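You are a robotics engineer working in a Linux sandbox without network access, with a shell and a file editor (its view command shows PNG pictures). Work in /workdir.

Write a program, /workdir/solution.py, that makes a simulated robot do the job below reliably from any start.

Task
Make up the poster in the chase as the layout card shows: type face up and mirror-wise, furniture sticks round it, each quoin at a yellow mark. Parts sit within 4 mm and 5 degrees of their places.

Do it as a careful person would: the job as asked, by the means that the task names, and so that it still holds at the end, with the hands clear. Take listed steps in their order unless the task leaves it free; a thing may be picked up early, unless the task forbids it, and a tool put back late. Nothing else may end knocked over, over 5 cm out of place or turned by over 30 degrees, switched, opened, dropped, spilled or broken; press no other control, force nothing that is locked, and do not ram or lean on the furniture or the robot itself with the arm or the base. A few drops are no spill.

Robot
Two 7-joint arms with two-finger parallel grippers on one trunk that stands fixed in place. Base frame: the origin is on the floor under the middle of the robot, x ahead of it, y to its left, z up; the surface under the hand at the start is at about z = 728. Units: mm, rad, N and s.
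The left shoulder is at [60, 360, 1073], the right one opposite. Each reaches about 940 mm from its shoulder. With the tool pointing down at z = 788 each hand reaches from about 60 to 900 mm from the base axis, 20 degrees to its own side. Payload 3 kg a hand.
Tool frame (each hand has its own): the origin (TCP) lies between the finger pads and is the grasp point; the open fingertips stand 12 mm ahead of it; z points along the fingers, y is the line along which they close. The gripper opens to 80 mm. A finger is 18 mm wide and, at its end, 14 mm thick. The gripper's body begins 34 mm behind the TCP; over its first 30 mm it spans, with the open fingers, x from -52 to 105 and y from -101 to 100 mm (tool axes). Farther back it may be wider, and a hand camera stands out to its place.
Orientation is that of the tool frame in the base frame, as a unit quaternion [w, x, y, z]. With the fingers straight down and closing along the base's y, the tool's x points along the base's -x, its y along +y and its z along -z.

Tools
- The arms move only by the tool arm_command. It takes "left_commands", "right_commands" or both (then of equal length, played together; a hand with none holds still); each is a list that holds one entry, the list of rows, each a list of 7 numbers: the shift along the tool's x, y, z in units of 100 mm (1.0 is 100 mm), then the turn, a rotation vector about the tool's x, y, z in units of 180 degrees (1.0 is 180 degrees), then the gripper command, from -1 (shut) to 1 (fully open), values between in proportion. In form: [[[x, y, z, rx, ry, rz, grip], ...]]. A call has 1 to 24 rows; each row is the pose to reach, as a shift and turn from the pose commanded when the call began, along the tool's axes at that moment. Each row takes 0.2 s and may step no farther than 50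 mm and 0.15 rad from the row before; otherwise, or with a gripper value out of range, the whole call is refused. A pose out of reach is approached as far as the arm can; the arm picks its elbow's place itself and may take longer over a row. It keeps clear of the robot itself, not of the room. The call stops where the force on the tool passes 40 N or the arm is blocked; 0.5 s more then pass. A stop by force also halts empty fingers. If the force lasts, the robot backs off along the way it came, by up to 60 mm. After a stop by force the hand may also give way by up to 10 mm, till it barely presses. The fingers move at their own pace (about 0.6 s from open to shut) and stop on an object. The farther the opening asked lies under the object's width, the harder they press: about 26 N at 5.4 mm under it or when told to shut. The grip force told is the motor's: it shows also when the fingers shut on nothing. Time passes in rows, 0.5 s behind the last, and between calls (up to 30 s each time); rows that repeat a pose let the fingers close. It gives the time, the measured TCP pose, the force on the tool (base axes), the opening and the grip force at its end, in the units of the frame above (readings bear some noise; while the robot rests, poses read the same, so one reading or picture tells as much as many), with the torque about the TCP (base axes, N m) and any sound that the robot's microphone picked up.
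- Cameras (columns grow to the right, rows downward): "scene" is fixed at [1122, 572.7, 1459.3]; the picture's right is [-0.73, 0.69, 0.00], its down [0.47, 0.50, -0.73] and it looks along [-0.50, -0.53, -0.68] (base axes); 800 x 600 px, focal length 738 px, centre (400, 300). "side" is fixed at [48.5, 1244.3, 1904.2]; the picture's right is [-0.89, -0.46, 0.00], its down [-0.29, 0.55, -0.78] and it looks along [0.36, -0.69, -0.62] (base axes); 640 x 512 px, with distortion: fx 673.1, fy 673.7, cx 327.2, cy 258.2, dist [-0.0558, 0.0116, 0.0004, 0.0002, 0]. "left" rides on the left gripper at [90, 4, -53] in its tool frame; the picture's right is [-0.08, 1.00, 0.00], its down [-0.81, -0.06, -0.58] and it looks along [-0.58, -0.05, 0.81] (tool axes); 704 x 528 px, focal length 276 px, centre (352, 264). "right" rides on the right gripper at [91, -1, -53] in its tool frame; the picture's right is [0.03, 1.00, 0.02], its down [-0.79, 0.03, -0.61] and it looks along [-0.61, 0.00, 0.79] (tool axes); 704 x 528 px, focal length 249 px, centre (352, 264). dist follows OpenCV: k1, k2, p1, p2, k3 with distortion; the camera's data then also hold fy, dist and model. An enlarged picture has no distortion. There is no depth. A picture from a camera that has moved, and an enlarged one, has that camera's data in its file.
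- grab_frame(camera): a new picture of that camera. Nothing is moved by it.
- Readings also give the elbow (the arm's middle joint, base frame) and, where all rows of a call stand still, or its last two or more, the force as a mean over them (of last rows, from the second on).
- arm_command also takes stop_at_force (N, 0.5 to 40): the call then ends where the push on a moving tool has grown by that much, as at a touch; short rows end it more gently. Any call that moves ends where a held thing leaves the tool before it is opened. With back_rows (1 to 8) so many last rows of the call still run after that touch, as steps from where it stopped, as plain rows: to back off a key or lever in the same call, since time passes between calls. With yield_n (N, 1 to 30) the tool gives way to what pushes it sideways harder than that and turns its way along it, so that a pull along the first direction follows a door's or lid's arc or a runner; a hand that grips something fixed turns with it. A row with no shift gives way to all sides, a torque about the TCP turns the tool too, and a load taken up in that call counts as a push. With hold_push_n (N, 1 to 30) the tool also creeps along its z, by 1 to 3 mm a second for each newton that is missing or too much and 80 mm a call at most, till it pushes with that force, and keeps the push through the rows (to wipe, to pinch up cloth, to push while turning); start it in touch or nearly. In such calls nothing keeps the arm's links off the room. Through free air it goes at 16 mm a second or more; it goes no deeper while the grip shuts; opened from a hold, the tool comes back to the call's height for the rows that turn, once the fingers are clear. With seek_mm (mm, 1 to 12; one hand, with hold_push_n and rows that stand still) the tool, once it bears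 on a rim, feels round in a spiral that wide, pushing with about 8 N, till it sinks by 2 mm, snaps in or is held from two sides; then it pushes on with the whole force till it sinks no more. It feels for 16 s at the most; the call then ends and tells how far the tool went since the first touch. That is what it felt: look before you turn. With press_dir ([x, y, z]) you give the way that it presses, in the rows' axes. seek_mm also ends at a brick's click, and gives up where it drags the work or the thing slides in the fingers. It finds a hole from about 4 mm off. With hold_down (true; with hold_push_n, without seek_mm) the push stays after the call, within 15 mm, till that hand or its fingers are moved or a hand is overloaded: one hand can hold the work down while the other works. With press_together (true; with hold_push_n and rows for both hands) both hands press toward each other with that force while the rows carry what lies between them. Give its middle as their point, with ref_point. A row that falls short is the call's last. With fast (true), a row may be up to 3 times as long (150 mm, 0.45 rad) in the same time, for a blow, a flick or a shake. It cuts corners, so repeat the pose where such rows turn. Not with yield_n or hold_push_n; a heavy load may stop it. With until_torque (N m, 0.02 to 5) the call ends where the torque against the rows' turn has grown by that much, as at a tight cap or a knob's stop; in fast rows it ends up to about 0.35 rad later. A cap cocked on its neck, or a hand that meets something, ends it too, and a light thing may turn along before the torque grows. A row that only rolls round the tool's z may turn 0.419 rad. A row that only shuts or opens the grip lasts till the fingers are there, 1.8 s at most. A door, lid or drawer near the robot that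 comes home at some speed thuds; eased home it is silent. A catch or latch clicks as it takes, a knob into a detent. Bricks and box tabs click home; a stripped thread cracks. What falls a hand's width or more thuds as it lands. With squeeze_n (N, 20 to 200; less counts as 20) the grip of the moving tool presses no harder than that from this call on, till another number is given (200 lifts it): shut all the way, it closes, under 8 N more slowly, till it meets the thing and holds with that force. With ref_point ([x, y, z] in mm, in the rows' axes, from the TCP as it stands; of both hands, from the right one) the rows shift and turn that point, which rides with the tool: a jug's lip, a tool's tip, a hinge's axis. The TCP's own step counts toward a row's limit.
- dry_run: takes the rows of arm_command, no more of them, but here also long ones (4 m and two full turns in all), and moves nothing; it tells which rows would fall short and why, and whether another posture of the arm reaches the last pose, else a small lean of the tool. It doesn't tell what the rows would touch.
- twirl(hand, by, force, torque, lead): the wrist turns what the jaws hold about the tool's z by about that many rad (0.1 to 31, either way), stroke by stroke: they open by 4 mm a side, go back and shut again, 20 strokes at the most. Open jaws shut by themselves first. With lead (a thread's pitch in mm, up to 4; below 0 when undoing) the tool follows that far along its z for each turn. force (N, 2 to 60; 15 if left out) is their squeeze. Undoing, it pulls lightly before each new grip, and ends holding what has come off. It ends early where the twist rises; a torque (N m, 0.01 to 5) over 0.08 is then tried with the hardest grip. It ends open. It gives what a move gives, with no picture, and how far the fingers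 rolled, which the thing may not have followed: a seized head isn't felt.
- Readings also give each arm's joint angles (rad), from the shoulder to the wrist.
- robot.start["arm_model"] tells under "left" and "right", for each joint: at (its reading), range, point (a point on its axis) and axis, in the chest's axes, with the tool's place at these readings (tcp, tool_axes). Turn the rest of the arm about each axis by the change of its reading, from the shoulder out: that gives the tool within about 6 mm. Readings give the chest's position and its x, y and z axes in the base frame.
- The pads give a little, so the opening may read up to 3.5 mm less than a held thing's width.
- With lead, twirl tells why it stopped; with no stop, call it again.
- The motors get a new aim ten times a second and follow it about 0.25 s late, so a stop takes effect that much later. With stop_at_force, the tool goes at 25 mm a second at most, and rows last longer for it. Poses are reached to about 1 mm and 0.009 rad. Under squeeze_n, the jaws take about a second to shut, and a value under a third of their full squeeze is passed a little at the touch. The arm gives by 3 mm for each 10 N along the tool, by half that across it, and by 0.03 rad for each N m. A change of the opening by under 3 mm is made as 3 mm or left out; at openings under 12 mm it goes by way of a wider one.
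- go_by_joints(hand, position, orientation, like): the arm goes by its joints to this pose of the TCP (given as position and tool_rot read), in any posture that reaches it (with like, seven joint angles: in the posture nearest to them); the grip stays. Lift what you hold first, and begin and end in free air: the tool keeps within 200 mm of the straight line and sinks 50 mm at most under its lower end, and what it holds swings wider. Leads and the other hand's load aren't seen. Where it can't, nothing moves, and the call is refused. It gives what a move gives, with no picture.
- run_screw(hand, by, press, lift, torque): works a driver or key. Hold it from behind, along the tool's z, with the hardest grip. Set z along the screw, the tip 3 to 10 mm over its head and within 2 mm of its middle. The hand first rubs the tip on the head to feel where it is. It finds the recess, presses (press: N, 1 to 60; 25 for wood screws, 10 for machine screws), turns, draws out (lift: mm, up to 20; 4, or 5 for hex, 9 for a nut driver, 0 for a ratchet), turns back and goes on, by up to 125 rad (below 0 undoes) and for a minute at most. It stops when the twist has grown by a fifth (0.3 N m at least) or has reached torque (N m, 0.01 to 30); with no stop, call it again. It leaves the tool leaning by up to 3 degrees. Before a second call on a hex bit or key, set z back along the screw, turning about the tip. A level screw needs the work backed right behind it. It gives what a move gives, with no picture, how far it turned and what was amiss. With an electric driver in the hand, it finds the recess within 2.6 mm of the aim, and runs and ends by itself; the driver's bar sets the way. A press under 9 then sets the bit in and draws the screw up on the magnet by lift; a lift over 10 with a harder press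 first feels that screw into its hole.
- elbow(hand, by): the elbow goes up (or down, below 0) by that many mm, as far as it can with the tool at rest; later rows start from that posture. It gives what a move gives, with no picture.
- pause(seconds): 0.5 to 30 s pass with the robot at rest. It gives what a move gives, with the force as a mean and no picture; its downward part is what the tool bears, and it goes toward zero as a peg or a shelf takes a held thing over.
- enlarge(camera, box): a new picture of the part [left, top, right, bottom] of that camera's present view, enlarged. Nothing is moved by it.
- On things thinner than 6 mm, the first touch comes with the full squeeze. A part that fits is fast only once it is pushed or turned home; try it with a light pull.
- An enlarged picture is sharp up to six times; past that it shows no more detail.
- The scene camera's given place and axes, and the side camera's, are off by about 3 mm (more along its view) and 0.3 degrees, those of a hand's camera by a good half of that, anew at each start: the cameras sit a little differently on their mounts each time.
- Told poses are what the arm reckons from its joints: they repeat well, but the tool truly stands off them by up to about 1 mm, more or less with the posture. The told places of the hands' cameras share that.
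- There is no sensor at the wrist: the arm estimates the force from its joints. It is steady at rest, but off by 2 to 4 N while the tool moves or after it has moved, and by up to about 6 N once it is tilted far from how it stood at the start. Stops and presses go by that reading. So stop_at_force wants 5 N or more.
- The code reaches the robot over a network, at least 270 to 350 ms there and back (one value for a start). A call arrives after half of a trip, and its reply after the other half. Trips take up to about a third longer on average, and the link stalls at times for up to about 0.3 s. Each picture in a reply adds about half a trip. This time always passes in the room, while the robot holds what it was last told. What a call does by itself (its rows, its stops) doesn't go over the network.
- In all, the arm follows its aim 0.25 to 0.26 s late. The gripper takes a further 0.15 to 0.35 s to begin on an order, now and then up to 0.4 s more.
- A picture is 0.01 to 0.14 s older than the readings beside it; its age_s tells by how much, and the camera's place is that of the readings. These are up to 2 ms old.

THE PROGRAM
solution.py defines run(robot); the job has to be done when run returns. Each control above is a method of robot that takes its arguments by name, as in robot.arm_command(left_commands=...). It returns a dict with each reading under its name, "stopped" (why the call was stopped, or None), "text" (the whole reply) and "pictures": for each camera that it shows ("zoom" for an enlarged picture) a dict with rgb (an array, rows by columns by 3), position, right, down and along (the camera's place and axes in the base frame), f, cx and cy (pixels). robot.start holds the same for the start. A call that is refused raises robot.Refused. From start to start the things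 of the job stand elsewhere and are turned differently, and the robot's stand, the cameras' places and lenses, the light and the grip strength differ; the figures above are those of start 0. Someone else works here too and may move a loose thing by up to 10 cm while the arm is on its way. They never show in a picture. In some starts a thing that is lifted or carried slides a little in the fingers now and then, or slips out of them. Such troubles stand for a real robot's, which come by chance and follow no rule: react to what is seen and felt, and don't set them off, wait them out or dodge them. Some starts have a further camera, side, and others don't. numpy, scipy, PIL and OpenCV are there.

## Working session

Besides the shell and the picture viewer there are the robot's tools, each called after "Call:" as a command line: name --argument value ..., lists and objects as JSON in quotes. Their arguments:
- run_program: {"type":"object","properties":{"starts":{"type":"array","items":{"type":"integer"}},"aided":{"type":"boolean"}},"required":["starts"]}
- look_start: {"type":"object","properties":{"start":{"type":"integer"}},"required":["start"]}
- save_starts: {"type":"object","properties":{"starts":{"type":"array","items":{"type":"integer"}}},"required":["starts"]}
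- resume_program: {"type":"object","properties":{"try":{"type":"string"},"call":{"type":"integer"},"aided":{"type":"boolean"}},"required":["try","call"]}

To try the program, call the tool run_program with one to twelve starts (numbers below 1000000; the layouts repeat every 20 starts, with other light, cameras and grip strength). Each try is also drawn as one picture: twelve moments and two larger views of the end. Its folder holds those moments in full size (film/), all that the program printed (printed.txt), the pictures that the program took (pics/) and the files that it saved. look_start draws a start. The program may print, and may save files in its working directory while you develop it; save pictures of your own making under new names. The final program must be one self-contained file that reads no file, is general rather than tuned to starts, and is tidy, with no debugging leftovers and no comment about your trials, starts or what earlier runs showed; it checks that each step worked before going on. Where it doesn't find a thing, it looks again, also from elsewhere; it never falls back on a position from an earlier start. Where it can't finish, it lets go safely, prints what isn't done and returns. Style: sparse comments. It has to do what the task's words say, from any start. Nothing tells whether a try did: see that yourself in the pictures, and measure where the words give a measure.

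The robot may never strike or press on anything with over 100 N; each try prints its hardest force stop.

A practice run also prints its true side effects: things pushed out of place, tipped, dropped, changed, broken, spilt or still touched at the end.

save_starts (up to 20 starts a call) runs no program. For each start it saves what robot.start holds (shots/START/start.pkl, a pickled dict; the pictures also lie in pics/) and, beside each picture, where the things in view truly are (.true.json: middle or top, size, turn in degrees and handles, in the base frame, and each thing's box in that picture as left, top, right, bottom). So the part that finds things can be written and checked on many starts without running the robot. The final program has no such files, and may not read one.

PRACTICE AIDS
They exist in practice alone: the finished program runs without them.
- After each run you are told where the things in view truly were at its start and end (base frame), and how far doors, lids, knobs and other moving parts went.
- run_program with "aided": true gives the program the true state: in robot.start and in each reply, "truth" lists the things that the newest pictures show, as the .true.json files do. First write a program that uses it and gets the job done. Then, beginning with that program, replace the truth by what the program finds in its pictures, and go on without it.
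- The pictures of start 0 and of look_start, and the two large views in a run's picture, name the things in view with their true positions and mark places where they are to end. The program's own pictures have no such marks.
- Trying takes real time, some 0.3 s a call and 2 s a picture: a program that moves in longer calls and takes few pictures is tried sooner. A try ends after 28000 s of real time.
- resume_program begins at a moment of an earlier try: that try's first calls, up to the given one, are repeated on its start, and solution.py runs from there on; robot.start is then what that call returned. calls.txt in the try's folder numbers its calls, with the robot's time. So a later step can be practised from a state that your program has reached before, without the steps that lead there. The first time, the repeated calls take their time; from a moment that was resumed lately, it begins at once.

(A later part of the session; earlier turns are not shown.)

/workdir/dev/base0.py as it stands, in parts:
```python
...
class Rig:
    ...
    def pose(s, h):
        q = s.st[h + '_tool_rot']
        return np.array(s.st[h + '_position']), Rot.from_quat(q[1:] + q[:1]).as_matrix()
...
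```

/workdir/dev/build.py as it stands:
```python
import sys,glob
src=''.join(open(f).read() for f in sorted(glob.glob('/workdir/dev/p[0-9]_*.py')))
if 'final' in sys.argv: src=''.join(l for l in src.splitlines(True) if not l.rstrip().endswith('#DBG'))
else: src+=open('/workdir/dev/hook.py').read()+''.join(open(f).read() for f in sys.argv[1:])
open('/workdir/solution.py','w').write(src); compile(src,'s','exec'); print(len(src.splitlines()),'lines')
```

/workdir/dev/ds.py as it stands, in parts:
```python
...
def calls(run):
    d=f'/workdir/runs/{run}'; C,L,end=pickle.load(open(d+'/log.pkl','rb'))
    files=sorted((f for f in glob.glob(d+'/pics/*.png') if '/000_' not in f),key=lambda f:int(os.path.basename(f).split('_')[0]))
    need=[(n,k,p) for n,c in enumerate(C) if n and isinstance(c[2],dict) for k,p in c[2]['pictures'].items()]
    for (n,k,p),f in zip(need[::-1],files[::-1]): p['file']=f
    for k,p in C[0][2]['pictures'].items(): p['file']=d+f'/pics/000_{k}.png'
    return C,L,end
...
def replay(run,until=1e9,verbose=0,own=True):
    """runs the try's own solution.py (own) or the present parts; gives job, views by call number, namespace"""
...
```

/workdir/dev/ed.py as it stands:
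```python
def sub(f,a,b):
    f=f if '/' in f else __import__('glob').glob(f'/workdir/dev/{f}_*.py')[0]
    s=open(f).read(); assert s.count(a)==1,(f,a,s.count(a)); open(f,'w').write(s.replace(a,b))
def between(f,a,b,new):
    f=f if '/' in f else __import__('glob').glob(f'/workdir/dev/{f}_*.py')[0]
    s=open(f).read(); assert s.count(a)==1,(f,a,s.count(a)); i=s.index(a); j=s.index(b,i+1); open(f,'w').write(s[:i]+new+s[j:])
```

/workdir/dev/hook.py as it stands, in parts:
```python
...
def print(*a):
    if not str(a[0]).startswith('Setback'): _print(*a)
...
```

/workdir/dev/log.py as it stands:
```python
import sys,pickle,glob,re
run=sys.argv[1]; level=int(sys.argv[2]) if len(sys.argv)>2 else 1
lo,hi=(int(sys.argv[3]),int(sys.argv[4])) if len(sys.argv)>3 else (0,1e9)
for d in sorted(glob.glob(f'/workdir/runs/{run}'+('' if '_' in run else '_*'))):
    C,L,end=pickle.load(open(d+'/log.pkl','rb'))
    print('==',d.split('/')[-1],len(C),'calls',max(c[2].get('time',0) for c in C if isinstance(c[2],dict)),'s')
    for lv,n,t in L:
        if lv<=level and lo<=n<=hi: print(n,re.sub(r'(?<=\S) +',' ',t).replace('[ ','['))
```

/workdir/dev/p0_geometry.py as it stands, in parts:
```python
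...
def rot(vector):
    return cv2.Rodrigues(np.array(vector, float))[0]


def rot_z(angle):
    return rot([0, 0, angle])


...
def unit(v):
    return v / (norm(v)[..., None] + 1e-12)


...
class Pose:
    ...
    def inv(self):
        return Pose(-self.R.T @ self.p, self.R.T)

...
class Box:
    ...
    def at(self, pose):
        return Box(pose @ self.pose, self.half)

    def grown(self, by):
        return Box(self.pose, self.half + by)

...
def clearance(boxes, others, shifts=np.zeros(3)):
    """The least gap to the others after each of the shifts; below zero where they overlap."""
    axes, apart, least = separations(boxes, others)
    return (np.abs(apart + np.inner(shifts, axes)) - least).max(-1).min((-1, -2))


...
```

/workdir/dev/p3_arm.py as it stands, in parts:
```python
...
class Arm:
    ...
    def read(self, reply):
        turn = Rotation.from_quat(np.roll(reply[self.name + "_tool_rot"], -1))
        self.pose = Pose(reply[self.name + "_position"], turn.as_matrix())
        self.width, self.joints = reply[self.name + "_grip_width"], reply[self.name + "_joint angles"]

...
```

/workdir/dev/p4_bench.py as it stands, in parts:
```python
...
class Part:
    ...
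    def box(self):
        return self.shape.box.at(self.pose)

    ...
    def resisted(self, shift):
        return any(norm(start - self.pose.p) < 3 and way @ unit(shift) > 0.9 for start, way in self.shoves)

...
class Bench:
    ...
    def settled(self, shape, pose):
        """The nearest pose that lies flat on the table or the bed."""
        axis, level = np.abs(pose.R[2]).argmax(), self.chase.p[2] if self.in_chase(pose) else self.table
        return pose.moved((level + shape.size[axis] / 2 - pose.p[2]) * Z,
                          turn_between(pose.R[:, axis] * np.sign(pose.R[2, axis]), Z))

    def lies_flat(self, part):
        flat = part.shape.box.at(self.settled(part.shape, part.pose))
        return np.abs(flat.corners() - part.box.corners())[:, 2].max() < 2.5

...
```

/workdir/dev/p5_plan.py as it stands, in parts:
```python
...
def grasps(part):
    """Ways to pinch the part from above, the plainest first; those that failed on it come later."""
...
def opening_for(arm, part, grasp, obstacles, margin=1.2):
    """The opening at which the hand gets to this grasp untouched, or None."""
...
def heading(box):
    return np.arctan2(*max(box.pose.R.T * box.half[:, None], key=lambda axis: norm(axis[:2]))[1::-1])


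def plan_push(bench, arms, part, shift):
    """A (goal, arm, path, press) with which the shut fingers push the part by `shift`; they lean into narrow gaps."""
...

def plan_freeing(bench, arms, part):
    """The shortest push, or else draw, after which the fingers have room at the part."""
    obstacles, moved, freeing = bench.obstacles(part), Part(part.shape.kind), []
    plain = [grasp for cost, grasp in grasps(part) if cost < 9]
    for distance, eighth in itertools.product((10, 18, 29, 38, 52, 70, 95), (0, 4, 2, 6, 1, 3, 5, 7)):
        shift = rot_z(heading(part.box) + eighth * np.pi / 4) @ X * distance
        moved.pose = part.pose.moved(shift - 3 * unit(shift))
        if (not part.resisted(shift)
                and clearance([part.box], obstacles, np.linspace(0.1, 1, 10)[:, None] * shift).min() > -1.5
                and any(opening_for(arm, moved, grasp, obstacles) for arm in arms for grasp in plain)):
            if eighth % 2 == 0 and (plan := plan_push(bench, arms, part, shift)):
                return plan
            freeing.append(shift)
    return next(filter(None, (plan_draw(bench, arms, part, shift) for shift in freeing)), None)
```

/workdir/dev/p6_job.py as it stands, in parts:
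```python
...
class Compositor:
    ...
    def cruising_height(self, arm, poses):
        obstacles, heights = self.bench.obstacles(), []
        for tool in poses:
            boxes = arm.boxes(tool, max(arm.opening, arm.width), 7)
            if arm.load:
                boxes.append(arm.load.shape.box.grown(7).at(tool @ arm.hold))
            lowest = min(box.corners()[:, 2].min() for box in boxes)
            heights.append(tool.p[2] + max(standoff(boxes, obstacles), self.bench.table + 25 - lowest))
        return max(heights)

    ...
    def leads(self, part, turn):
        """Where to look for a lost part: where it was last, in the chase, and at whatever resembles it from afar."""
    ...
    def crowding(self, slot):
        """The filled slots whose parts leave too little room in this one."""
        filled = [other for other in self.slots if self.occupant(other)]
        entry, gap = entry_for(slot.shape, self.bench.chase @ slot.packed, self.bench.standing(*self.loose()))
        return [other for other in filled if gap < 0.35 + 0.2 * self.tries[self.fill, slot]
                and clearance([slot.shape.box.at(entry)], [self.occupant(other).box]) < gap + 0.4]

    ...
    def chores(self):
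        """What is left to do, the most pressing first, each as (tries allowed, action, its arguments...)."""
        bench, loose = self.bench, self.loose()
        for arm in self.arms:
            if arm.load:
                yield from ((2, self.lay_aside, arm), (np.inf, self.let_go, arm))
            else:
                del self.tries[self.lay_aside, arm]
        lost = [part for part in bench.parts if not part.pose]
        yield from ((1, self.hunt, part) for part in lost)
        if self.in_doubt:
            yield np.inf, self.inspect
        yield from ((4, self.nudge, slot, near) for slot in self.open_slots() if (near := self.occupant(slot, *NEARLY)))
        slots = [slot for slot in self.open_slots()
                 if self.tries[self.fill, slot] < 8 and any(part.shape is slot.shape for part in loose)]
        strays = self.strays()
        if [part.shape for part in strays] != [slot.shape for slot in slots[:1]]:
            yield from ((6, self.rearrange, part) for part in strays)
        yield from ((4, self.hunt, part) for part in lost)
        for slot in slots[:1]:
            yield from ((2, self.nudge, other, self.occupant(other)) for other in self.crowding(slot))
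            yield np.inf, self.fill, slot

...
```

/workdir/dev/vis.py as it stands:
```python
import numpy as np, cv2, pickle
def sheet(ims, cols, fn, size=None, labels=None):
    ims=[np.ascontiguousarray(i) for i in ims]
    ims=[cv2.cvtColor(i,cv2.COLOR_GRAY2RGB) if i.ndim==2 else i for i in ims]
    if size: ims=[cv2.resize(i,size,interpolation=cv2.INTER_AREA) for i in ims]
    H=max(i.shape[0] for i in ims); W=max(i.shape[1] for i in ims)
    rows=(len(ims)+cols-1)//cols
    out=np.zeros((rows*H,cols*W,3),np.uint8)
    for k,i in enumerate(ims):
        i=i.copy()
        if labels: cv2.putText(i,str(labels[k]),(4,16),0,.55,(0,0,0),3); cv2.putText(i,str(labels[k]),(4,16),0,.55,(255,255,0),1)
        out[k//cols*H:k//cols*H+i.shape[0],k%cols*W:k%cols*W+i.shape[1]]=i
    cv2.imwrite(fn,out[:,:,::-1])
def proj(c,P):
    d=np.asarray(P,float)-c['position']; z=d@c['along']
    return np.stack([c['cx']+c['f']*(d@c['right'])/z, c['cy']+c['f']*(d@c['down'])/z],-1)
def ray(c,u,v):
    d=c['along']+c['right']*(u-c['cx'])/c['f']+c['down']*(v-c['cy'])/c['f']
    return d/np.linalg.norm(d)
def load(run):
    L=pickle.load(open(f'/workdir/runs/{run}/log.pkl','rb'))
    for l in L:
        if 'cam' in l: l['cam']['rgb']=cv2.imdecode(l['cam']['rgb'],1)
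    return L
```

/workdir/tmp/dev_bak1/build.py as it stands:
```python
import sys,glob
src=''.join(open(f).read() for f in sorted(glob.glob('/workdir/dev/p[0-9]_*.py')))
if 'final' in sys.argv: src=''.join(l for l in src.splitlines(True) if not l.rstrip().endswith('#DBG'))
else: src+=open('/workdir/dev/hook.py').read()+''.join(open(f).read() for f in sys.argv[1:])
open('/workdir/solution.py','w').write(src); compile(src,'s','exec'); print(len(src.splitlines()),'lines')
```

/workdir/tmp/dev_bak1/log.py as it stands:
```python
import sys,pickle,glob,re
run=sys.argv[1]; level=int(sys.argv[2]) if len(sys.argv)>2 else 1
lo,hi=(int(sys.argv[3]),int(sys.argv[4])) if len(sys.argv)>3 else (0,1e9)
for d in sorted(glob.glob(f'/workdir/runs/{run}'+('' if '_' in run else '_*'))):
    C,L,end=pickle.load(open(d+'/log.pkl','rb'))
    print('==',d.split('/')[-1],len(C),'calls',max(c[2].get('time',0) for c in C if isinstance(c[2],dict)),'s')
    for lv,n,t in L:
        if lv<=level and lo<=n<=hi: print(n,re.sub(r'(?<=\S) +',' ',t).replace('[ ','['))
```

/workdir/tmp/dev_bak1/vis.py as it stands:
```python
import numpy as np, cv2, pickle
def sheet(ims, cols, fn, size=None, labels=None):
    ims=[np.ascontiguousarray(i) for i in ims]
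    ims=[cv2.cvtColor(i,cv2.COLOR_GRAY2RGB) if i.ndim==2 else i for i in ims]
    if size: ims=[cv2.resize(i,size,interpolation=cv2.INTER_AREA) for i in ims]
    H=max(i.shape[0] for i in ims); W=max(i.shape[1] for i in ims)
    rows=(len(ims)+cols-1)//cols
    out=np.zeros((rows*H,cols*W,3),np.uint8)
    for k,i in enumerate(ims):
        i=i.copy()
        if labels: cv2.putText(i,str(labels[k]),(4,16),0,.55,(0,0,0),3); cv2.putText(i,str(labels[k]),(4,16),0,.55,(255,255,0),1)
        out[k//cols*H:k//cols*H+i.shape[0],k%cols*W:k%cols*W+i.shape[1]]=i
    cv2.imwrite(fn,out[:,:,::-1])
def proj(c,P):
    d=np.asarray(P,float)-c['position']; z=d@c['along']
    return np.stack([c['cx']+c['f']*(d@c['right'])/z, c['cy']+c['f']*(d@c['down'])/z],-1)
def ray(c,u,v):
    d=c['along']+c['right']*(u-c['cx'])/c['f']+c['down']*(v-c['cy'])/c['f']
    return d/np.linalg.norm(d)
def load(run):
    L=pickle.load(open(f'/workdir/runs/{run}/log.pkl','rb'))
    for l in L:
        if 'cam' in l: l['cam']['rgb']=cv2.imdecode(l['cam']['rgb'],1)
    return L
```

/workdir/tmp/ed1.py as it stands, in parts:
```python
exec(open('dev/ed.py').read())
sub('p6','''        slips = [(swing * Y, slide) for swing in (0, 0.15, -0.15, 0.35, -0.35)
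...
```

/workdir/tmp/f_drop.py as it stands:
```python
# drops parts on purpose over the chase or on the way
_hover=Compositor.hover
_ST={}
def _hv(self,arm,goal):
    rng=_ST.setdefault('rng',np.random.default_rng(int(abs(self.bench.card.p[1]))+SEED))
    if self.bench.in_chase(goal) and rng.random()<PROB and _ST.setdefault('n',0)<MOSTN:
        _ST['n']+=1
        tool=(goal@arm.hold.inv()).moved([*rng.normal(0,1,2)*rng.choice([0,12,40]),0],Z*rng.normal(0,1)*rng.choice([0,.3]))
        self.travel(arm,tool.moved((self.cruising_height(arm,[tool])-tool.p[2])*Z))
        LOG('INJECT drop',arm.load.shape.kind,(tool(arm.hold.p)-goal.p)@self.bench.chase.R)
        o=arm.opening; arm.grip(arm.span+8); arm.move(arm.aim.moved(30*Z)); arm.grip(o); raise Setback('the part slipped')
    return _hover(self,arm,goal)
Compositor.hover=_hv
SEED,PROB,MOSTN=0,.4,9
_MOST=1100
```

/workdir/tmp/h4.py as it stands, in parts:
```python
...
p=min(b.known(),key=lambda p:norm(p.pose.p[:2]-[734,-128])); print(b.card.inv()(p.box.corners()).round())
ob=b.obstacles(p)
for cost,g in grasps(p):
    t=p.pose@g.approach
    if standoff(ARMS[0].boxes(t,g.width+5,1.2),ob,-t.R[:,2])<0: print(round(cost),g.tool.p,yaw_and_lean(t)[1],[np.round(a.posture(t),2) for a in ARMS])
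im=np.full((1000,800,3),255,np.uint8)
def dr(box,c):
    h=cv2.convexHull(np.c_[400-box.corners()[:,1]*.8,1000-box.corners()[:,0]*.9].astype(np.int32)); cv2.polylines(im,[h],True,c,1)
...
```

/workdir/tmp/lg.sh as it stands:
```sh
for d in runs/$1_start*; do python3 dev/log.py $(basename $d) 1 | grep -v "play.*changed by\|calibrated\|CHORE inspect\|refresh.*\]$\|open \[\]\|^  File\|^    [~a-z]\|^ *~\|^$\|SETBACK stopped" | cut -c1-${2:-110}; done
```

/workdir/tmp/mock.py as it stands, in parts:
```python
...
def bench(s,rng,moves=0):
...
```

```bash
cd /workdir && python3 - <<'E'
exec(open('dev/ed.py').read())
sub('p6',"boxes.append(arm.load.shape.box.grown(7).at(tool @ arm.hold))","boxes.append(arm.load.shape.box.grown(7).at((tool @ arm.hold).moved(-4 * Z)))")
sub('p6',"self.tries[self.fill, slot] < 8","self.tries[self.fill, slot] < 12")
sub('p6',"gap < 0.35 + 0.2 * self.tries[self.fill, slot]","gap < 0.35 + 0.2 * self.tries[self.fill, slot]")
between('p5',"def plan_freeing","    return next(filter(None, (plan_draw",'''def plan_freeing(bench, arms, part):
    """The shortest push, or else draw, after which the fingers have room at the part. A tilted part goes downhill."""
    obstacles, moved, freeing = bench.obstacles(part), Part(part.shape.kind), []
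    plain = [grasp for cost, grasp in grasps(part) if cost < 9]
    downhill = part.pose.R @ bench.settled(part.shape, part.pose).R[2]
    for distance, eighth in itertools.product((10, 18, 29, 38, 52, 70, 95), (0, 4, 2, 6, 1, 3, 5, 7)):
        shift = rot_z(heading(part.box) + eighth * np.pi / 4) @ X * distance
        moved.pose = part.pose.moved(shift - 3 * unit(shift))
        way = np.outer(np.linspace(0.1, 1, 10), shift)
        if part.resisted(shift) or clearance([part.box], obstacles, way).min() < -1.5:
            continue
        if downhill @ unit(shift) > 0.08 or any(opening_for(arm, moved, grasp, obstacles)
                                                for arm in arms for grasp in plain):
            if eighth % 2 == 0 and (plan := plan_push(bench, arms, part, shift)):
                return plan
            freeing.append(shift)
''')
E
cat dev/ed.py; tail -22 dev/p5_plan.py; cat dev/ds.py
```

```text
def sub(f,a,b):
    f=f if '/' in f else __import__('glob').glob(f'/workdir/dev/{f}_*.py')[0]
    s=open(f).read(); assert s.count(a)==1,(f,a,s.count(a)); open(f,'w').write(s.replace(a,b))
def between(f,a,b,new):
    f=f if '/' in f else __import__('glob').glob(f'/workdir/dev/{f}_*.py')[0]
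    s=open(f).read(); assert s.count(a)==1,(f,a,s.count(a)); i=s.index(a); j=s.index(b,i+1); open(f,'w').write(s[:i]+new+s[j:])
    return min(options, key=lambda option: option[0])[1:] if options else None


def plan_freeing(bench, arms, part):
    """The shortest push, or else draw, after which the fingers have room at the part. A tilted part goes downhill."""
    obstacles, moved, freeing = bench.obstacles(part), Part(part.shape.kind), []
    plain = [grasp for cost, grasp in grasps(part) if cost < 9]
    downhill = part.pose.R @ bench.settled(part.shape, part.pose).R[2]
    for distance, eighth in itertools.product((10, 18, 29, 38, 52, 70, 95), (0, 4, 2, 6, 1, 3, 5, 7)):
        shift = rot_z(heading(part.box) + eighth * np.pi / 4) @ X * distance
        moved.pose = part.pose.moved(shift - 3 * unit(shift))
        way = np.outer(np.linspace(0.1, 1, 10), shift)
        if part.resisted(shift) or clearance([part.box], obstacles, way).min() < -1.5:
            continue
        if downhill @ unit(shift) > 0.08 or any(opening_for(arm, moved, grasp, obstacles)
                                                for arm in arms for grasp in plain):
            if eighth % 2 == 0 and (plan := plan_push(bench, arms, part, shift)):
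                return plan
            freeing.append(shift)
    return next(filter(None, (plan_draw(bench, arms, part, shift) for shift in freeing)), None)


import sys,os; sys.path.insert(0,'/workdir/dev'); sys.path.insert(0,'/workdir/tmp')
from vis import sheet, load
import glob, pickle, time
def LOG(*a,level=1): print(*a)
for f in sorted(glob.glob('/workdir/dev/p[0-9]_*.py')): exec(compile(open(f).read(),f,'exec'))
np.set_printoptions(precision=2,suppress=True,linewidth=200)
from truth import truth
def kind(n):
    for k in ('wide','narrow','rule','quoin','star'):
        if k in n: return k
    return n[-1].upper()
def mkview(l,fix=None):
    c=l['cam']; tool=Pose(l['p'],l['R']); cam=Pose(c['position'],np.array([c['right'],c['down'],c['along']]).T)
    if fix is not None:
        cam=cam.moved(tool.R@fix[:3]+fix[6:9],tool.R@fix[3:6]); tool=tool.moved(fix[6:9])
    v=View(c['rgb'],cam,c['f'],[c['cx']-.5,c['cy']-.5],[b.grown(1).at(tool) for b in finger_boxes(l['width'])+PALM]); v.tool=tool
    return v
def tpose(t,z0=None):
    s=SHAPES[kind(t['name'])]
    return Pose([*t['centre'][:2],t['centre'][2] if z0 is None else z0+s.size[2]/2],rot_z(np.radians(t['yaw'])))
def draw(v,items,scale=1,screens=(),gamma=.7):
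    im=cv2.resize((255*(v.rgb/255.)**gamma).astype(np.uint8),None,fx=scale,fy=scale,interpolation=cv2.INTER_CUBIC)
    for s,p in items:
        pts,ways,off,clear,pitch,sh=match_edges(s,p,v,1.0,screens)
        ok=clear*np.clip(2-np.abs(off)/np.hypot(.45,.6*pitch),0,1)
        for q,o in zip(v.project(pts),ok): cv2.circle(im,tuple(int(x) for x in ((q+.5)*scale-.5)*16),20,(0,255,255) if o>.5 else (255,0,0),-1,cv2.LINE_AA,4)
    return im
RUNS=[0,1,2,3,4,5,6,7,9,10,11,12]
def calls(run):
    d=f'/workdir/runs/{run}'; C,L,end=pickle.load(open(d+'/log.pkl','rb'))
    files=sorted((f for f in glob.glob(d+'/pics/*.png') if '/000_' not in f),key=lambda f:int(os.path.basename(f).split('_')[0]))
    need=[(n,k,p) for n,c in enumerate(C) if n and isinstance(c[2],dict) for k,p in c[2]['pictures'].items()]
    for (n,k,p),f in zip(need[::-1],files[::-1]): p['file']=f
    for k,p in C[0][2]['pictures'].items(): p['file']=d+f'/pics/000_{k}.png'
    return C,L,end
def pic(C,n):
    p=list(C[n][2]['pictures'].values())[0]; return np.ascontiguousarray(cv2.imread(p['file'])[:,:,::-1])
class Done(BaseException): pass
class Replay:
    class Refused(Exception): pass
    def __init__(s,run,until=1e9):
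        s.C,s.L,s.end=calls(run); s.n=0; s.until=until; s.start=s.get(0)
    def get(s,n):
        r=dict(s.C[n][2]); r['pictures']={k:dict(p,rgb=np.ascontiguousarray(cv2.imread(p['file'])[:,:,::-1])) for k,p in r['pictures'].items()}; return r
    def __getattr__(s,name):
        def call(**kw):
            if s.n>=min(s.until,len(s.C)-1): raise Done('end')
            s.n+=1; c=s.C[s.n]
            if c[0]!=name or set(c[1])!=set(kw): raise Done(f'diverged at {s.n}: {name} vs {c[0]}')
            if isinstance(c[2],str): raise s.Refused(c[2])
            return s.get(s.n)
        return call
def replay(run,until=1e9,verbose=0,own=True):
    """runs the try's own solution.py (own) or the present parts; gives job, views by call number, namespace"""
    ns={}
    src=open(f'/workdir/runs/{run}/solution.py').read().split('# ======== development hook')[0] if own else ''.join(open(f).read() for f in sorted(glob.glob('/workdir/dev/p[0-9]_*.py')))
    exec(compile(src,'sol','exec'),ns); R=Replay(run,until); views={}
    ns['LOG']=lambda *a,level=1: level<=verbose and print(R.n,*a)
    look=ns['Arm'].look
    def keep(self,*a,**k): v=look(self,*a,**k); views[R.n]=v; v.hand=self.name; v.truth=R.C[R.n][2].get('truth'); return v
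    ns['Arm'].look=keep
    job=ns['Compositor'](R)
    try: job.work()
    except Done as e:
        if str(e)!='end': print(e)
    except ns['Setback'] as e: print('gave up',e)
    return job,views,ns
def bright(im): return (255*(im/255.)**.7).astype(np.uint8)
def cases(pattern='*',what=None):
    for f in sorted(glob.glob(f'/workdir/tmp/set_{pattern}.pkl')):
        for d in pickle.load(open(f,'rb')):
            if what in (None,d['what']): yield d
def restore(d):
    Q=lambda p: p and Pose(*p)
    b=Bench(); b.chase,b.card,b.table,b.ground=Q(d['chase']),Q(d['card']),d['table'],d['ground']
    for p,(a,l) in zip(b.parts,d['parts']): p.pose,p.last_seen,p.leads=Q(a),Q(l),[Q(l)]*bool(l)
    views=[View(np.ascontiguousarray(cv2.imread(m['file'])[:,:,::-1]),Q(m['camera']),m['f'],m['centre'],[Box(Q(p),h) for p,h in m['screens']],m['grey']) for m in d['views']]
    return b,views,sum((m['truth'] or [] for m in d['views']),[])
def err(part,T):
    ts=[t for t in T if kind(t['name'])==part.shape.kind]
    if not ts or not part.pose: return None
    t=min(ts,key=lambda t:norm(np.array(t['centre'])-part.pose.p)); e=part.pose.p-t['centre']
    if part.shape.kind=='quoin' and norm(e)>30: return None
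    yaw=np.degrees(np.arctan2(part.pose.R[1,0],part.pose.R[0,0]))-t['yaw']; m=180 if len(part.shape.symmetries)>1 else 360
    return e,(yaw+m/2)%m-m/2,t['tilt'],np.degrees(np.arccos(np.clip(part.pose.R[2,2],-1,1)))
```

```bash
cd /workdir && python3 - <<'E'
exec(open('dev/ed.py').read())
sub('p5',"    downhill = part.pose.R @ bench.settled(part.shape, part.pose).R[2]\n","    downhill = Z if bench.lies_flat(part) else part.pose.R @ bench.settled(part.shape, part.pose).R[2]\n")
E
cat > tmp/r1.py <<'E'
exec(open('dev/ds.py').read())
R_=Replay
job,views,ns=replay('018_start11',679); views.clear()
exec(open('dev/p5_plan.py').read(),ns)
b=job.bench; p=[p for p in b.parts if p.shape.kind=='rule'][0]
p.pose=p.pose or p.leads[0]
print((b.chase.inv()@p.pose).p,(b.chase.inv()@p.pose).R)
pl=ns['plan_freeing'](b,job.arms,p)
print(pl and ((pl[0].p-p.pose.p)@b.chase.R,pl[1].name,b.chase.inv()(pl[2][0].p),pl[3]))
E
sed -i 's/v=look(self,\*a,\*\*k); views\[R.n\]=v;/v=look(self,*a,**k); views[R.n]=v; [views.pop(m) for m in list(views) if m<R.n-40];/' dev/ds.py; time python3 tmp/r1.py 2>&1 | tail -12
```

```text
Setback: the arm fell short
diverged at 91: go_by_joints vs arm_command
[327.01 104.3    5.81] [[ 1.    0.09  0.  ]
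 [-0.09  1.    0.  ]
 [-0.   -0.    1.  ]]
(array([ 9.96, -0.86, -0.  ]), 'right', array([247.3 , 111.19,  14.75]), 0)
real	0m26.455s
user	0m26.238s
sys	0m0.524s
```

```bash
cd /workdir && cat > tmp/r1.py <<'E'
exec(open('dev/ds.py').read())
job,views,ns=replay('018_start11',60); views.clear()
exec(open('dev/p5_plan.py').read(),ns); Pose=ns['Pose']
C,L,end=calls('018_start11')
b=job.bench; b.chase=Pose(*end['chase'])
for p,(k,e) in zip(b.parts,end['parts']):
    if k in ('wide','T','N','I','R','P'): p.pose=Pose(*e)
p=[p for p in b.parts if p.shape.kind=='rule'][0]
print([t for t in C[679][2]['truth'] if 'rule' in t['name']])
for up in ([-0.12,-0.51,0.85],[0.12,0.51,0.85]):
    p.pose=Pose([551.7,28.06,b.table+25.6],rot_z(b.chase.yaw)@rot([0,-np.arcsin(up[0]),0])@rot([np.arcsin(up[1]),0,0]))
    print((b.chase.inv()@p.pose).p,(b.chase.inv()@p.pose).R, clearance([p.box],b.obstacles(p)))
    pl=ns['plan_freeing'](b,job.arms,p)
    print(pl and ((pl[0].p-p.pose.p)@b.chase.R,pl[1].name,b.chase.inv()(pl[2][0].p),pl[3]))
E
time python3 tmp/r1.py 2>&1 | tail -12
```

```text
[{'name': 'thick brass rule', 'centre': [552.0, 28.0, 746.0], 'size': [139.0, 6.0, 23.0], 'yaw': -84.0, 'tilt': 33, 'foot_top_z': [726.0, 766.0]}]
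[86.67 74.11 19.85] [[ 0.99 -0.06  0.1 ]
 [-0.    0.86  0.51]
 [-0.12 -0.51  0.85]] -3.960745275478679
None
[86.67 74.11 19.85] [[ 0.99 -0.06 -0.1 ]
 [ 0.    0.86 -0.51]
 [ 0.12  0.51  0.85]] -4.6549884843283
(array([ 36.77, -36.77,   0.03]), 'left', array([86.67, 74.13, 45.43]), 3.2)
real	0m24.398s
user	0m24.105s
sys	0m0.612s
```

```bash
cd /workdir && python3 - <<'E'
s=open('tmp/r1.py').read()
s=s.replace("for up in ([-0.12,-0.51,0.85],[0.12,0.51,0.85]):","for up in ([-0.12,-0.51,0.85],[0.12,0.51,0.85]):").replace("rot_z(b.chase.yaw)","rot_z(np.radians(-84))")
s+='''
    ob=b.obstacles(p)
    for e in range(8):
        sh=rot_z(ns['heading'](p.box)+e*np.pi/4)@X*10
        print(e,sh@b.chase.R,clearance([p.box],ob,np.outer(np.linspace(.1,1,10),sh)).min(),(p.pose.R@b.settled(p.shape,p.pose).R[2])@unit(sh), e%2==0 and bool(ns['plan_push'](b,job.arms,p,sh)))
'''
open('tmp/r1.py','w').write(s)
E
time python3 tmp/r1.py 2>&1 | tail -32
```

```text
[{'name': 'thick brass rule', 'centre': [552.0, 28.0, 746.0], 'size': [139.0, 6.0, 23.0], 'yaw': -84.0, 'tilt': 33, 'foot_top_z': [726.0, 766.0]}]
[86.67 74.11 19.85] [[ 0.99 -0.    0.14]
 [-0.07  0.86  0.5 ]
 [-0.12 -0.51  0.85]] -0.8047529568820302
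(array([ 9.98, -0.69,  0.  ]), 'left', array([ 3.91, 79.81, 38.02]), 0)
0 [ 9.98 -0.69  0.  ] -0.7299001957187237 0.10322092811034533 True
1 [ 7.54  6.57 -0.01] -6.775698937730425 0.4336126766316749 False
2 [ 0.69  9.98 -0.01] -9.688368374855234 0.5099999999990685 True
3 [-6.57  7.54 -0.01] -7.485123020862019 0.28763624017728634 False
4 [-9.98  0.69 -0.  ] -2.0047415268136177 -0.10322092811034526 True
5 [-7.54 -6.57  0.01] -1.6841356279971116 -0.4336126766316748 False
6 [-0.69 -9.98  0.01] -0.848399286957271 -0.5099999999990685 False
7 [ 6.57 -7.54  0.01] -0.7229872129645436 -0.2876362401772865 False
[86.67 74.11 19.85] [[ 0.99 -0.   -0.14]
 [-0.07  0.86 -0.5 ]
 [ 0.12  0.51  0.85]] -8.24257068686411
None
0 [ 9.98 -0.69  0.  ] -8.242563078130729 -0.10322092811034533 False
1 [ 7.54  6.57 -0.01] -14.422175268609749 -0.4336126766316749 False
2 [ 0.69  9.98 -0.01] -17.374317108963105 -0.5099999999990685 True
3 [-6.57  7.54 -0.01] -15.287673968782084 -0.28763624017728634 False
4 [-9.98  0.69 -0.  ] -14.765767214029196 0.10322092811034526 True
5 [-7.54 -6.57  0.01] -12.318809945878073 0.4336126766316748 False
6 [-0.69 -9.98  0.01] -7.242570688875283 0.5099999999990685 False
7 [ 6.57 -7.54  0.01] -7.535458526912709 0.2876362401772865 False
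real	0m27.427s
user	0m27.153s
sys	0m0.601s
```

```bash
cd /workdir && sed -e 's/rng.random()<PROB and/rng.random()<(.75 if arm.load.shape.kind=="rule" else .3 if arm.load.shape.long else .12) and _ST.setdefault(arm.load,0)<2 and/' -e 's/        _ST\[.n.\]+=1/        _ST["n"]+=1; _ST[arm.load]+=1/' -e 's/SEED,PROB,MOSTN=0,.4,9/SEED,PROB,MOSTN=7,.4,6/' tmp/f_drop.py > tmp/f_drop2.py && python3 dev/build.py tmp/f_drop2.py
```

```text
1735 lines
```

Call:
run_program --starts '[41,44,47,53]' --aided true

```text
start 41: the program ran to its end; ended at 1151 s after 511 calls; force stops 0; side effects: none; picture: runs/019_start41/film.png
truly, at the start (base frame, mm): wide furniture stick middle [678.0, -263.0, 744.0], turned 153.0 degrees; wide furniture stick middle [667.0, -180.0, 744.0], turned 159.0 degrees; poster letter t middle [517.0, 246.0, 748.0], turned 110.0 degrees; poster letter n middle [663.0, 184.0, 748.0], turned -152.0 degrees; poster letter i middle [676.0, 246.0, 748.0], turned 28.0 degrees; poster letter r middle [440.0, -164.0, 748.0], turned -110.0 degrees; poster letter p middle [427.0, 311.0, 748.0], turned 74.0 degrees; star ornament middle [627.0, 250.0, 748.0], turned 7.0 degrees; poster letter e middle [501.0, 175.0, 748.0], turned 69.0 degrees; poster letter l middle [425.0, 181.0, 748.0], turned 82.0 degrees; poster letter a middle [562.0, 167.0, 748.0], turned 3.0 degrees; poster letter s middle [500.0, 313.0, 748.0], turned -20.0 degrees; thick brass rule middle [576.0, -265.0, 748.0], turned -85.0 degrees; narrow furniture stick middle [521.0, -291.0, 744.0], turned -91.0 degrees; narrow furniture stick middle [473.0, -231.0, 744.0], turned -104.0 degrees; poster quoin middle [582.0, 358.0, 745.0], turned -12.0 degrees
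truly, at the end (base frame, mm): wide furniture stick middle [579.0, 82.0, 750.0], turned -2.0 degrees; wide furniture stick middle [635.0, -1.0, 750.0], turned 88.0 degrees; poster letter t middle [606.0, 56.0, 754.0], turned -92.0 degrees; poster letter n middle [605.0, 25.0, 754.0], turned -92.0 degrees; poster letter i middle [604.0, 1.0, 754.0], turned 88.0 degrees; poster letter r middle [603.0, -23.0, 754.0], turned -92.0 degrees; poster letter p middle [601.0, -54.0, 754.0], turned -92.0 degrees; star ornament middle [558.0, 61.0, 754.0], turned -92.0 degrees; poster letter e middle [557.0, 35.0, 754.0], turned -92.0 degrees; poster letter l middle [556.0, 9.0, 754.0], turned -92.0 degrees; poster letter a middle [555.0, -21.0, 754.0], turned -92.0 degrees; poster letter s middle [553.0, -52.0, 754.0], turned -92.0 degrees; thick brass rule middle [580.0, 2.0, 754.0], turned -92.0 degrees; narrow furniture stick middle [572.0, -74.0, 750.0], turned -2.0 degrees; narrow furniture stick middle [528.0, 4.0, 750.0], turned -92.0 degrees; poster quoin middle [571.0, -89.0, 751.0], turned -3.0 degrees
The forme is made up.

start 44: the program ran to its end; ended at 992 s after 433 calls; force stops 0; side effects: none; picture: runs/019_start44/film.png
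truly, at the start (base frame, mm): wide furniture stick middle [756.0, -233.0, 736.0], turned -92.0 degrees; wide furniture stick middle [556.0, -285.0, 736.0], turned 105.0 degrees; poster letter t middle [796.0, 24.0, 739.0], turned -163.0 degrees; poster letter n middle [566.0, 307.0, 739.0], turned 95.0 degrees; poster letter i middle [579.0, 200.0, 739.0], turned -125.0 degrees; poster letter r middle [671.0, 239.0, 739.0], turned 126.0 degrees; poster letter p middle [502.0, 424.0, 739.0], turned -71.0 degrees; star ornament middle [462.0, 281.0, 739.0], turned -99.0 degrees; poster letter e middle [484.0, 202.0, 739.0], turned -147.0 degrees; poster letter l middle [467.0, -276.0, 739.0], turned 78.0 degrees; poster letter a middle [774.0, 272.0, 739.0], turned 150.0 degrees; poster letter s middle [500.0, -193.0, 739.0], turned 177.0 degrees; thick brass rule middle [697.0, -360.0, 739.0], turned 19.0 degrees; narrow furniture stick middle [606.0, -244.0, 736.0], turned -97.0 degrees; narrow furniture stick middle [686.0, -193.0, 736.0], turned -100.0 degrees; poster quoin middle [671.0, 415.0, 736.0], turned -90.0 degrees
truly, at the end (base frame, mm): wide furniture stick middle [639.0, 49.0, 742.0], turned 111.0 degrees; wide furniture stick middle [555.0, 103.0, 742.0], turned 21.0 degrees; poster letter t middle [590.0, 89.0, 745.0], turned -69.0 degrees; poster letter n middle [601.0, 60.0, 745.0], turned -69.0 degrees; poster letter i middle [609.0, 38.0, 745.0], turned -69.0 degrees; poster letter r middle [618.0, 16.0, 745.0], turned -69.0 degrees; poster letter p middle [628.0, -13.0, 745.0], turned -69.0 degrees; star ornament middle [544.0, 75.0, 745.0], turned -69.0 degrees; poster letter e middle [553.0, 51.0, 745.0], turned -69.0 degrees; poster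 letter l middle [562.0, 26.0, 745.0], turned -69.0 degrees; poster letter a middle [573.0, -1.0, 745.0], turned -69.0 degrees; poster letter s middle [584.0, -30.0, 745.0], turned -69.0 degrees; thick brass rule middle [587.0, 29.0, 745.0], turned 111.0 degrees; narrow furniture stick middle [538.0, 11.0, 742.0], turned -69.0 degrees; narrow furniture stick middle [609.0, -43.0, 742.0], turned -159.0 degrees; poster quoin middle [525.0, 5.0, 742.0], turned -70.0 degrees
The forme is made up.

start 47: the program ran to its end; ended at 1442 s after 630 calls; force stops 0; side effects: none; picture: runs/019_start47/film.png
truly, at the start (base frame, mm): wide furniture stick middle [789.0, -347.0, 743.0], turned -105.0 degrees; wide furniture stick middle [633.0, -260.0, 743.0], turned 93.0 degrees; poster letter t middle [517.0, -424.0, 747.0], turned 138.0 degrees; poster letter n middle [647.0, 160.0, 747.0], turned 138.0 degrees; poster letter i middle [453.0, 261.0, 747.0], turned -43.0 degrees; poster letter r middle [428.0, -96.0, 747.0], turned 67.0 degrees; poster letter p middle [542.0, 382.0, 747.0], turned -84.0 degrees; star ornament middle [575.0, 293.0, 747.0], turned 158.0 degrees; poster letter e middle [572.0, 179.0, 747.0], turned 135.0 degrees; poster letter l middle [441.0, 68.0, 747.0], turned 112.0 degrees; poster letter a middle [708.0, 216.0, 747.0], turned 133.0 degrees; poster letter s middle [720.0, 30.0, 747.0], turned 177.0 degrees; thick brass rule middle [544.0, -267.0, 747.0], turned -100.0 degrees; narrow furniture stick middle [584.0, -291.0, 743.0], turned -88.0 degrees; narrow furniture stick middle [505.0, -247.0, 743.0], turned -85.0 degrees; poster quoin middle [448.0, -302.0, 744.0], turned -150.0 degrees
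truly, at the end (base frame, mm): wide furniture stick middle [653.0, -10.0, 749.0], turned 96.0 degrees; wide furniture stick middle [585.0, 63.0, 749.0], turned 6.0 degrees; poster letter t middle [616.0, 41.0, 753.0], turned -84.0 degrees; poster letter n middle [619.0, 11.0, 753.0], turned -84.0 degrees; poster letter i middle [622.0, -14.0, 753.0], turned -84.0 degrees; poster letter r middle [625.0, -37.0, 753.0], turned -84.0 degrees; poster letter p middle [628.0, -68.0, 753.0], turned -84.0 degrees; star ornament middle [568.0, 39.0, 753.0], turned -84.0 degrees; poster letter e middle [571.0, 13.0, 753.0], turned -84.0 degrees; poster letter l middle [574.0, -13.0, 753.0], turned -84.0 degrees; poster letter a middle [577.0, -42.0, 753.0], turned -84.0 degrees; poster letter s middle [580.0, -73.0, 753.0], turned -84.0 degrees; thick brass rule middle [598.0, -16.0, 753.0], turned -84.0 degrees; narrow furniture stick middle [602.0, -92.0, 749.0], turned 6.0 degrees; narrow furniture stick middle [547.0, -22.0, 749.0], turned 96.0 degrees; poster quoin middle [532.0, -23.0, 750.0], turned 96.0 degrees
The forme is made up.

start 53: the program ran to its end; ended at 2629 s after 998 calls; force stops 0; side effects: none; picture: runs/019_start53/film.png
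truly, at the start (base frame, mm): wide furniture stick middle [733.0, -202.0, 733.0], turned -84.0 degrees; wide furniture stick middle [553.0, -229.0, 733.0], turned -95.0 degrees; poster letter t middle [797.0, 164.0, 737.0], turned -46.0 degrees; poster letter n middle [708.0, 430.0, 737.0], turned -83.0 degrees; poster letter i middle [812.0, 253.0, 737.0], turned 1.0 degrees; poster letter r middle [509.0, -333.0, 737.0], turned 83.0 degrees; poster letter p middle [669.0, 319.0, 737.0], turned 136.0 degrees; star ornament middle [504.0, 298.0, 737.0], turned -61.0 degrees; poster letter e middle [603.0, 204.0, 737.0], turned 78.0 degrees; poster letter l middle [576.0, 339.0, 737.0], turned 101.0 degrees; poster letter a middle [725.0, 276.0, 737.0], turned 150.0 degrees; poster letter s middle [509.0, 116.0, 737.0], turned 105.0 degrees; thick brass rule middle [474.0, -176.0, 737.0], turned -75.0 degrees; narrow furniture stick middle [686.0, -253.0, 733.0], turned -92.0 degrees; narrow furniture stick middle [610.0, -189.0, 733.0], turned -97.0 degrees; poster quoin middle [474.0, -29.0, 734.0], turned -101.0 degrees
truly, at the end (base frame, mm): wide furniture stick middle [740.0, 65.0, 739.0], turned -74.0 degrees; wide furniture stick middle [660.0, 125.0, 739.0], turned -164.0 degrees; poster letter t middle [694.0, 109.0, 743.0], turned -74.0 degrees; poster letter n middle [702.0, 79.0, 743.0], turned -74.0 degrees; poster letter i middle [709.0, 56.0, 743.0], turned -74.0 degrees; poster letter r middle [716.0, 33.0, 743.0], turned -74.0 degrees; poster letter p middle [725.0, 4.0, 743.0], turned -74.0 degrees; star ornament middle [647.0, 98.0, 743.0], turned -74.0 degrees; poster letter e middle [654.0, 73.0, 743.0], turned -74.0 degrees; poster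 letter l middle [662.0, 48.0, 743.0], turned -74.0 degrees; poster letter a middle [670.0, 20.0, 743.0], turned -74.0 degrees; poster letter s middle [679.0, -10.0, 743.0], turned -74.0 degrees; thick brass rule middle [686.0, 49.0, 743.0], turned -74.0 degrees; narrow furniture stick middle [686.0, -253.0, 733.0], turned -92.0 degrees; narrow furniture stick middle [628.0, 31.0, 738.0], turned -70.0 degrees; poster quoin middle [474.0, -29.0, 734.0], turned -101.0 degrees
Not done: foot stick, right stick, foot quoin, right quoin
```

```bash
cd /workdir && bash tmp/lg.sh 019 | awk '/== 019_start53/,/== 020/' | cut -c1-150 | head -150
```

```text
== 019_start53 999 calls 2628.7 s
65    refresh wide [0. 0.] -0.04 None
65 SETBACK the wide has moved
66 CHORE hunt ['wide'] 1
72    found 1 ('1.01', array([773.02, -280.79, 8.44]), array([0., 0., -1.]))
78 CHORE fill ['head stick'] 2
200 INJECT drop rule [-6.8 -5.64 -0.01]
203 SETBACK the part slipped
203 CHORE hunt ['rule'] 1
209    found 1 ('0.87', array([676.7 , 57.12, 26.67]), array([0.12, -0.01, 0.99]))
215 CHORE fill ['rule'] 2
224 INJECT drop rule [-91.62 -34.42 -0.06]
227 SETBACK the part slipped
227 CHORE hunt ['rule'] 1
233    found 1 ('0.85', array([625.89, 128.84, 34.48]), array([0.02, -0.02, 1. ]))
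239 CHORE fill ['rule'] 3
283 INJECT drop E [0.21 -18.81 -0.01]
286 SETBACK the part slipped
286 CHORE hunt ['E'] 1
293    found 1 ('0.96', array([635.28, 67.15, 17.73]), array([-0., 0., 1.]))
299 CHORE fill ['sort E'] 2
388 INJECT drop narrow [-12.01 2.13 0. ]
391 SETBACK the part slipped
391 CHORE hunt ['narrow'] 1
397    found 1 ('0.82', array([623.99, 43.45, 21.63]), array([-0.12, -0.99, 0.01]))
403 CHORE fill ['foot stick'] 2
406    slide narrow [3.27 -9.45 0. ] press 0 short -0.3 [0. -0. 0.]
416 CHORE fill ['foot stick'] 3
419    slide narrow [3.38 -9.41 0. ] press 0 short 0.5 [0. -0. 0.]
429    refresh narrow [0.38 0.45] 0.54 None
429 CHORE hunt ['narrow'] 1
435    found 1 ('0.77', array([628.62, 31.6 , 12.3 ]), array([0., -1., -0.]))
435 CHORE fill ['foot stick'] 4
435 SETBACK no way to take hold of the narrow
435 CHORE hunt ['narrow'] 1
441    found 1 ('0.78', array([628.65, 31.61, 12.31]), array([0., -1., -0.]))
447 CHORE fill ['foot stick'] 5
447 SETBACK no way to take hold of the narrow
447 CHORE hunt ['narrow'] 1
453    found 1 ('0.78', array([628.59, 31.64, 12.4 ]), array([0., -1., -0.]))
459 CHORE fill ['foot stick'] 6
459 SETBACK no way to take hold of the narrow
459 CHORE hunt ['narrow'] 1
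465    found 1 ('0.79', array([628.62, 31.64, 12.3 ]), array([0., -1., -0.]))
471 CHORE fill ['foot stick'] 7
471 SETBACK no way to take hold of the narrow
471 CHORE hunt ['narrow'] 1
477    found 1 ('0.79', array([628.62, 31.62, 12.35]), array([0., -1., -0.]))
483 CHORE fill ['foot stick'] 8
483 SETBACK no way to take hold of the narrow
483 CHORE hunt ['narrow'] 1
489    found 1 ('0.78', array([628.62, 31.66, 12.34]), array([-0., 1., -0.]))
495 CHORE fill ['foot stick'] 9
495 SETBACK no way to take hold of the narrow
495 CHORE hunt ['narrow'] 1
501    found 1 ('0.80', array([628.61, 31.67, 12.34]), array([0., 1., 0.]))
507 CHORE fill ['foot stick'] 10
507 SETBACK no way to take hold of the narrow
507 CHORE hunt ['narrow'] 1
513    found 1 ('0.77', array([628.6 , 31.63, 12.39]), array([-0., -1., 0.]))
519 CHORE nudge ['left stick', 'wide'] 1
523    slide wide [-0.88 0.54 -0. ] press 3.2 short 0.4 [0. -0. 0.]
533 CHORE nudge ['left stick', 'wide'] 2
536    slide wide [-0.99 0.94 -0. ] press 3.2 short 0.1 [0. -0. 0.]
538    play left None [-0.6 1.8 -3.7] [0. 0. 0.]
546 CHORE nudge ['sort star', 'star'] 1
550    slide star [1.15 0.34 -0. ] press 0 short -0.5 [-0.1 0.34 0. ]
561 CHORE nudge ['sort star', 'star'] 2
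565    slide star [1.18 0.35 -0. ] press 0 short -0.4 [-0.1 0.34 0. ]
576 CHORE nudge ['sort E', 'E'] 1
580    slide E [1.07 0.32 -0. ] press 0 short -0.3 [-0.1 0.34 0. ]
591 CHORE nudge ['sort E', 'E'] 2
595    slide E [1.05 0.31 -0. ] press 0 short -0.5 [-0.1 0.34 0. ]
606 CHORE nudge ['sort L', 'L'] 1
610    slide L [1.13 0.33 -0. ] press 0 short -0.0 [0. -0. 0.]
621 CHORE nudge ['sort L', 'L'] 2
625    slide L [1.12 0.33 0. ] press 0 short 0.4 [0. -0. 0.]
636 CHORE nudge ['sort A', 'A'] 1
639    slide A [0.66 1.87 -0. ] press 3.2 short -0.1 [0. -0. 0.]
649 CHORE nudge ['sort A', 'A'] 2
652    slide A [0.74 1.77 -0. ] press 3.2 short 0.3 [0. -0. 0.]
662 CHORE nudge ['sort S', 'S'] 1
665    slide S [-0.55 1.86 -0. ] press 0 short 0.1 [0. -0. 0.]
675 CHORE nudge ['sort S', 'S'] 2
678    slide S [-0.43 1.46 -0. ] press 0 short -0.9 [0. -0. 0.]
688 CHORE fill ['foot stick'] 11
688 SETBACK no way to take hold of the narrow
688 CHORE hunt ['narrow'] 1
694    found 1 ('0.79', array([628.04, 31.37, 12.05]), array([0., -1., -0.]))
700 CHORE fill ['foot stick'] 12
700 SETBACK no way to take hold of the narrow
700 CHORE hunt ['narrow'] 1
706    found 1 ('0.79', array([628.05, 31.37, 12.04]), array([-0., 1., -0.]))
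712 SETBACK no way to take hold of the narrow
712 CHORE hunt ['narrow'] 1
718    found 1 ('0.80', array([628.05, 31.36, 12.05]), array([-0., 1., -0.]))
724 CHORE fill ['right stick'] 2
724 SETBACK no way to take hold of the narrow
724 CHORE hunt ['narrow'] 1
730    found 1 ('0.80', array([628.07, 31.33, 12.01]), array([0., -1., -0.]))
736 CHORE fill ['right stick'] 3
736 SETBACK no way to take hold of the narrow
736 CHORE hunt ['narrow'] 1
742    found 1 ('0.79', array([628.04, 31.36, 12.03]), array([0., -1., -0.]))
748 CHORE fill ['right stick'] 4
748 SETBACK no way to take hold of the narrow
748 CHORE hunt ['narrow'] 1
754    found 1 ('0.80', array([628.06, 31.37, 12.03]), array([0., -1., -0.]))
760 CHORE fill ['right stick'] 5
760 SETBACK no way to take hold of the narrow
760 CHORE hunt ['narrow'] 1
766    found 1 ('0.79', array([628.04, 31.39, 12.07]), array([0., -1., -0.]))
772 CHORE fill ['right stick'] 6
772 SETBACK no way to take hold of the narrow
772 CHORE hunt ['narrow'] 1
778    found 1 ('0.79', array([628.06, 31.38, 12.05]), array([0., -1., -0.]))
784 CHORE nudge ['head stick', 'wide'] 1
788    slide wide [0.02 2.88 -0. ] press 3.2 short 0.3 [0. -0. 0.]
799 CHORE nudge ['sort P', 'P'] 1
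802    slide P [-0.67 2.26 -0. ] press 0 short -0.8 [0. -0. 0.]
812 CHORE nudge ['head stick', 'wide'] 2
816    slide wide [-0.52 1.75 -0. ] press 0 short 0.2 [0. -0. 0.]
826 CHORE nudge ['sort P', 'P'] 2
830    slide P [-0.46 1.55 -0. ] press 0 short 0.4 [0. -0. 0.]
840 CHORE fill ['right stick'] 7
840 SETBACK no way to take hold of the narrow
840 CHORE hunt ['narrow'] 1
846    found 1 ('0.80', array([627.62, 31.12, 12.21]), array([0., -1., -0.]))
852 CHORE fill ['right stick'] 8
852 SETBACK no way to take hold of the narrow
852 CHORE hunt ['narrow'] 1
858    found 1 ('0.79', array([627.59, 31.15, 12.23]), array([0., -1., -0.]))
864 CHORE fill ['right stick'] 9
864 SETBACK no way to take hold of the narrow
864 CHORE hunt ['narrow'] 1
870    found 1 ('0.79', array([627.6 , 31.12, 12.26]), array([0., 1., 0.]))
876 CHORE fill ['right stick'] 10
876 SETBACK no way to take hold of the narrow
876 CHORE hunt ['narrow'] 1
882    found 1 ('0.80', array([627.63, 31.13, 12.18]), array([0., 1., 0.]))
888 CHORE fill ['right stick'] 11
888 SETBACK no way to take hold of the narrow
888 CHORE hunt ['narrow'] 1
894    found 1 ('0.80', array([627.59, 31.14, 12.25]), array([0., 1., 0.]))
900 CHORE fill ['right stick'] 12
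900 SETBACK no way to take hold of the narrow
900 CHORE hunt ['narrow'] 1
906    found 1 ('0.81', array([627.58, 31.14, 12.26]), array([0., 1., 0.]))
912 CHORE rearrange ['narrow'] 1
912 SETBACK no way to take hold of the narrow
```

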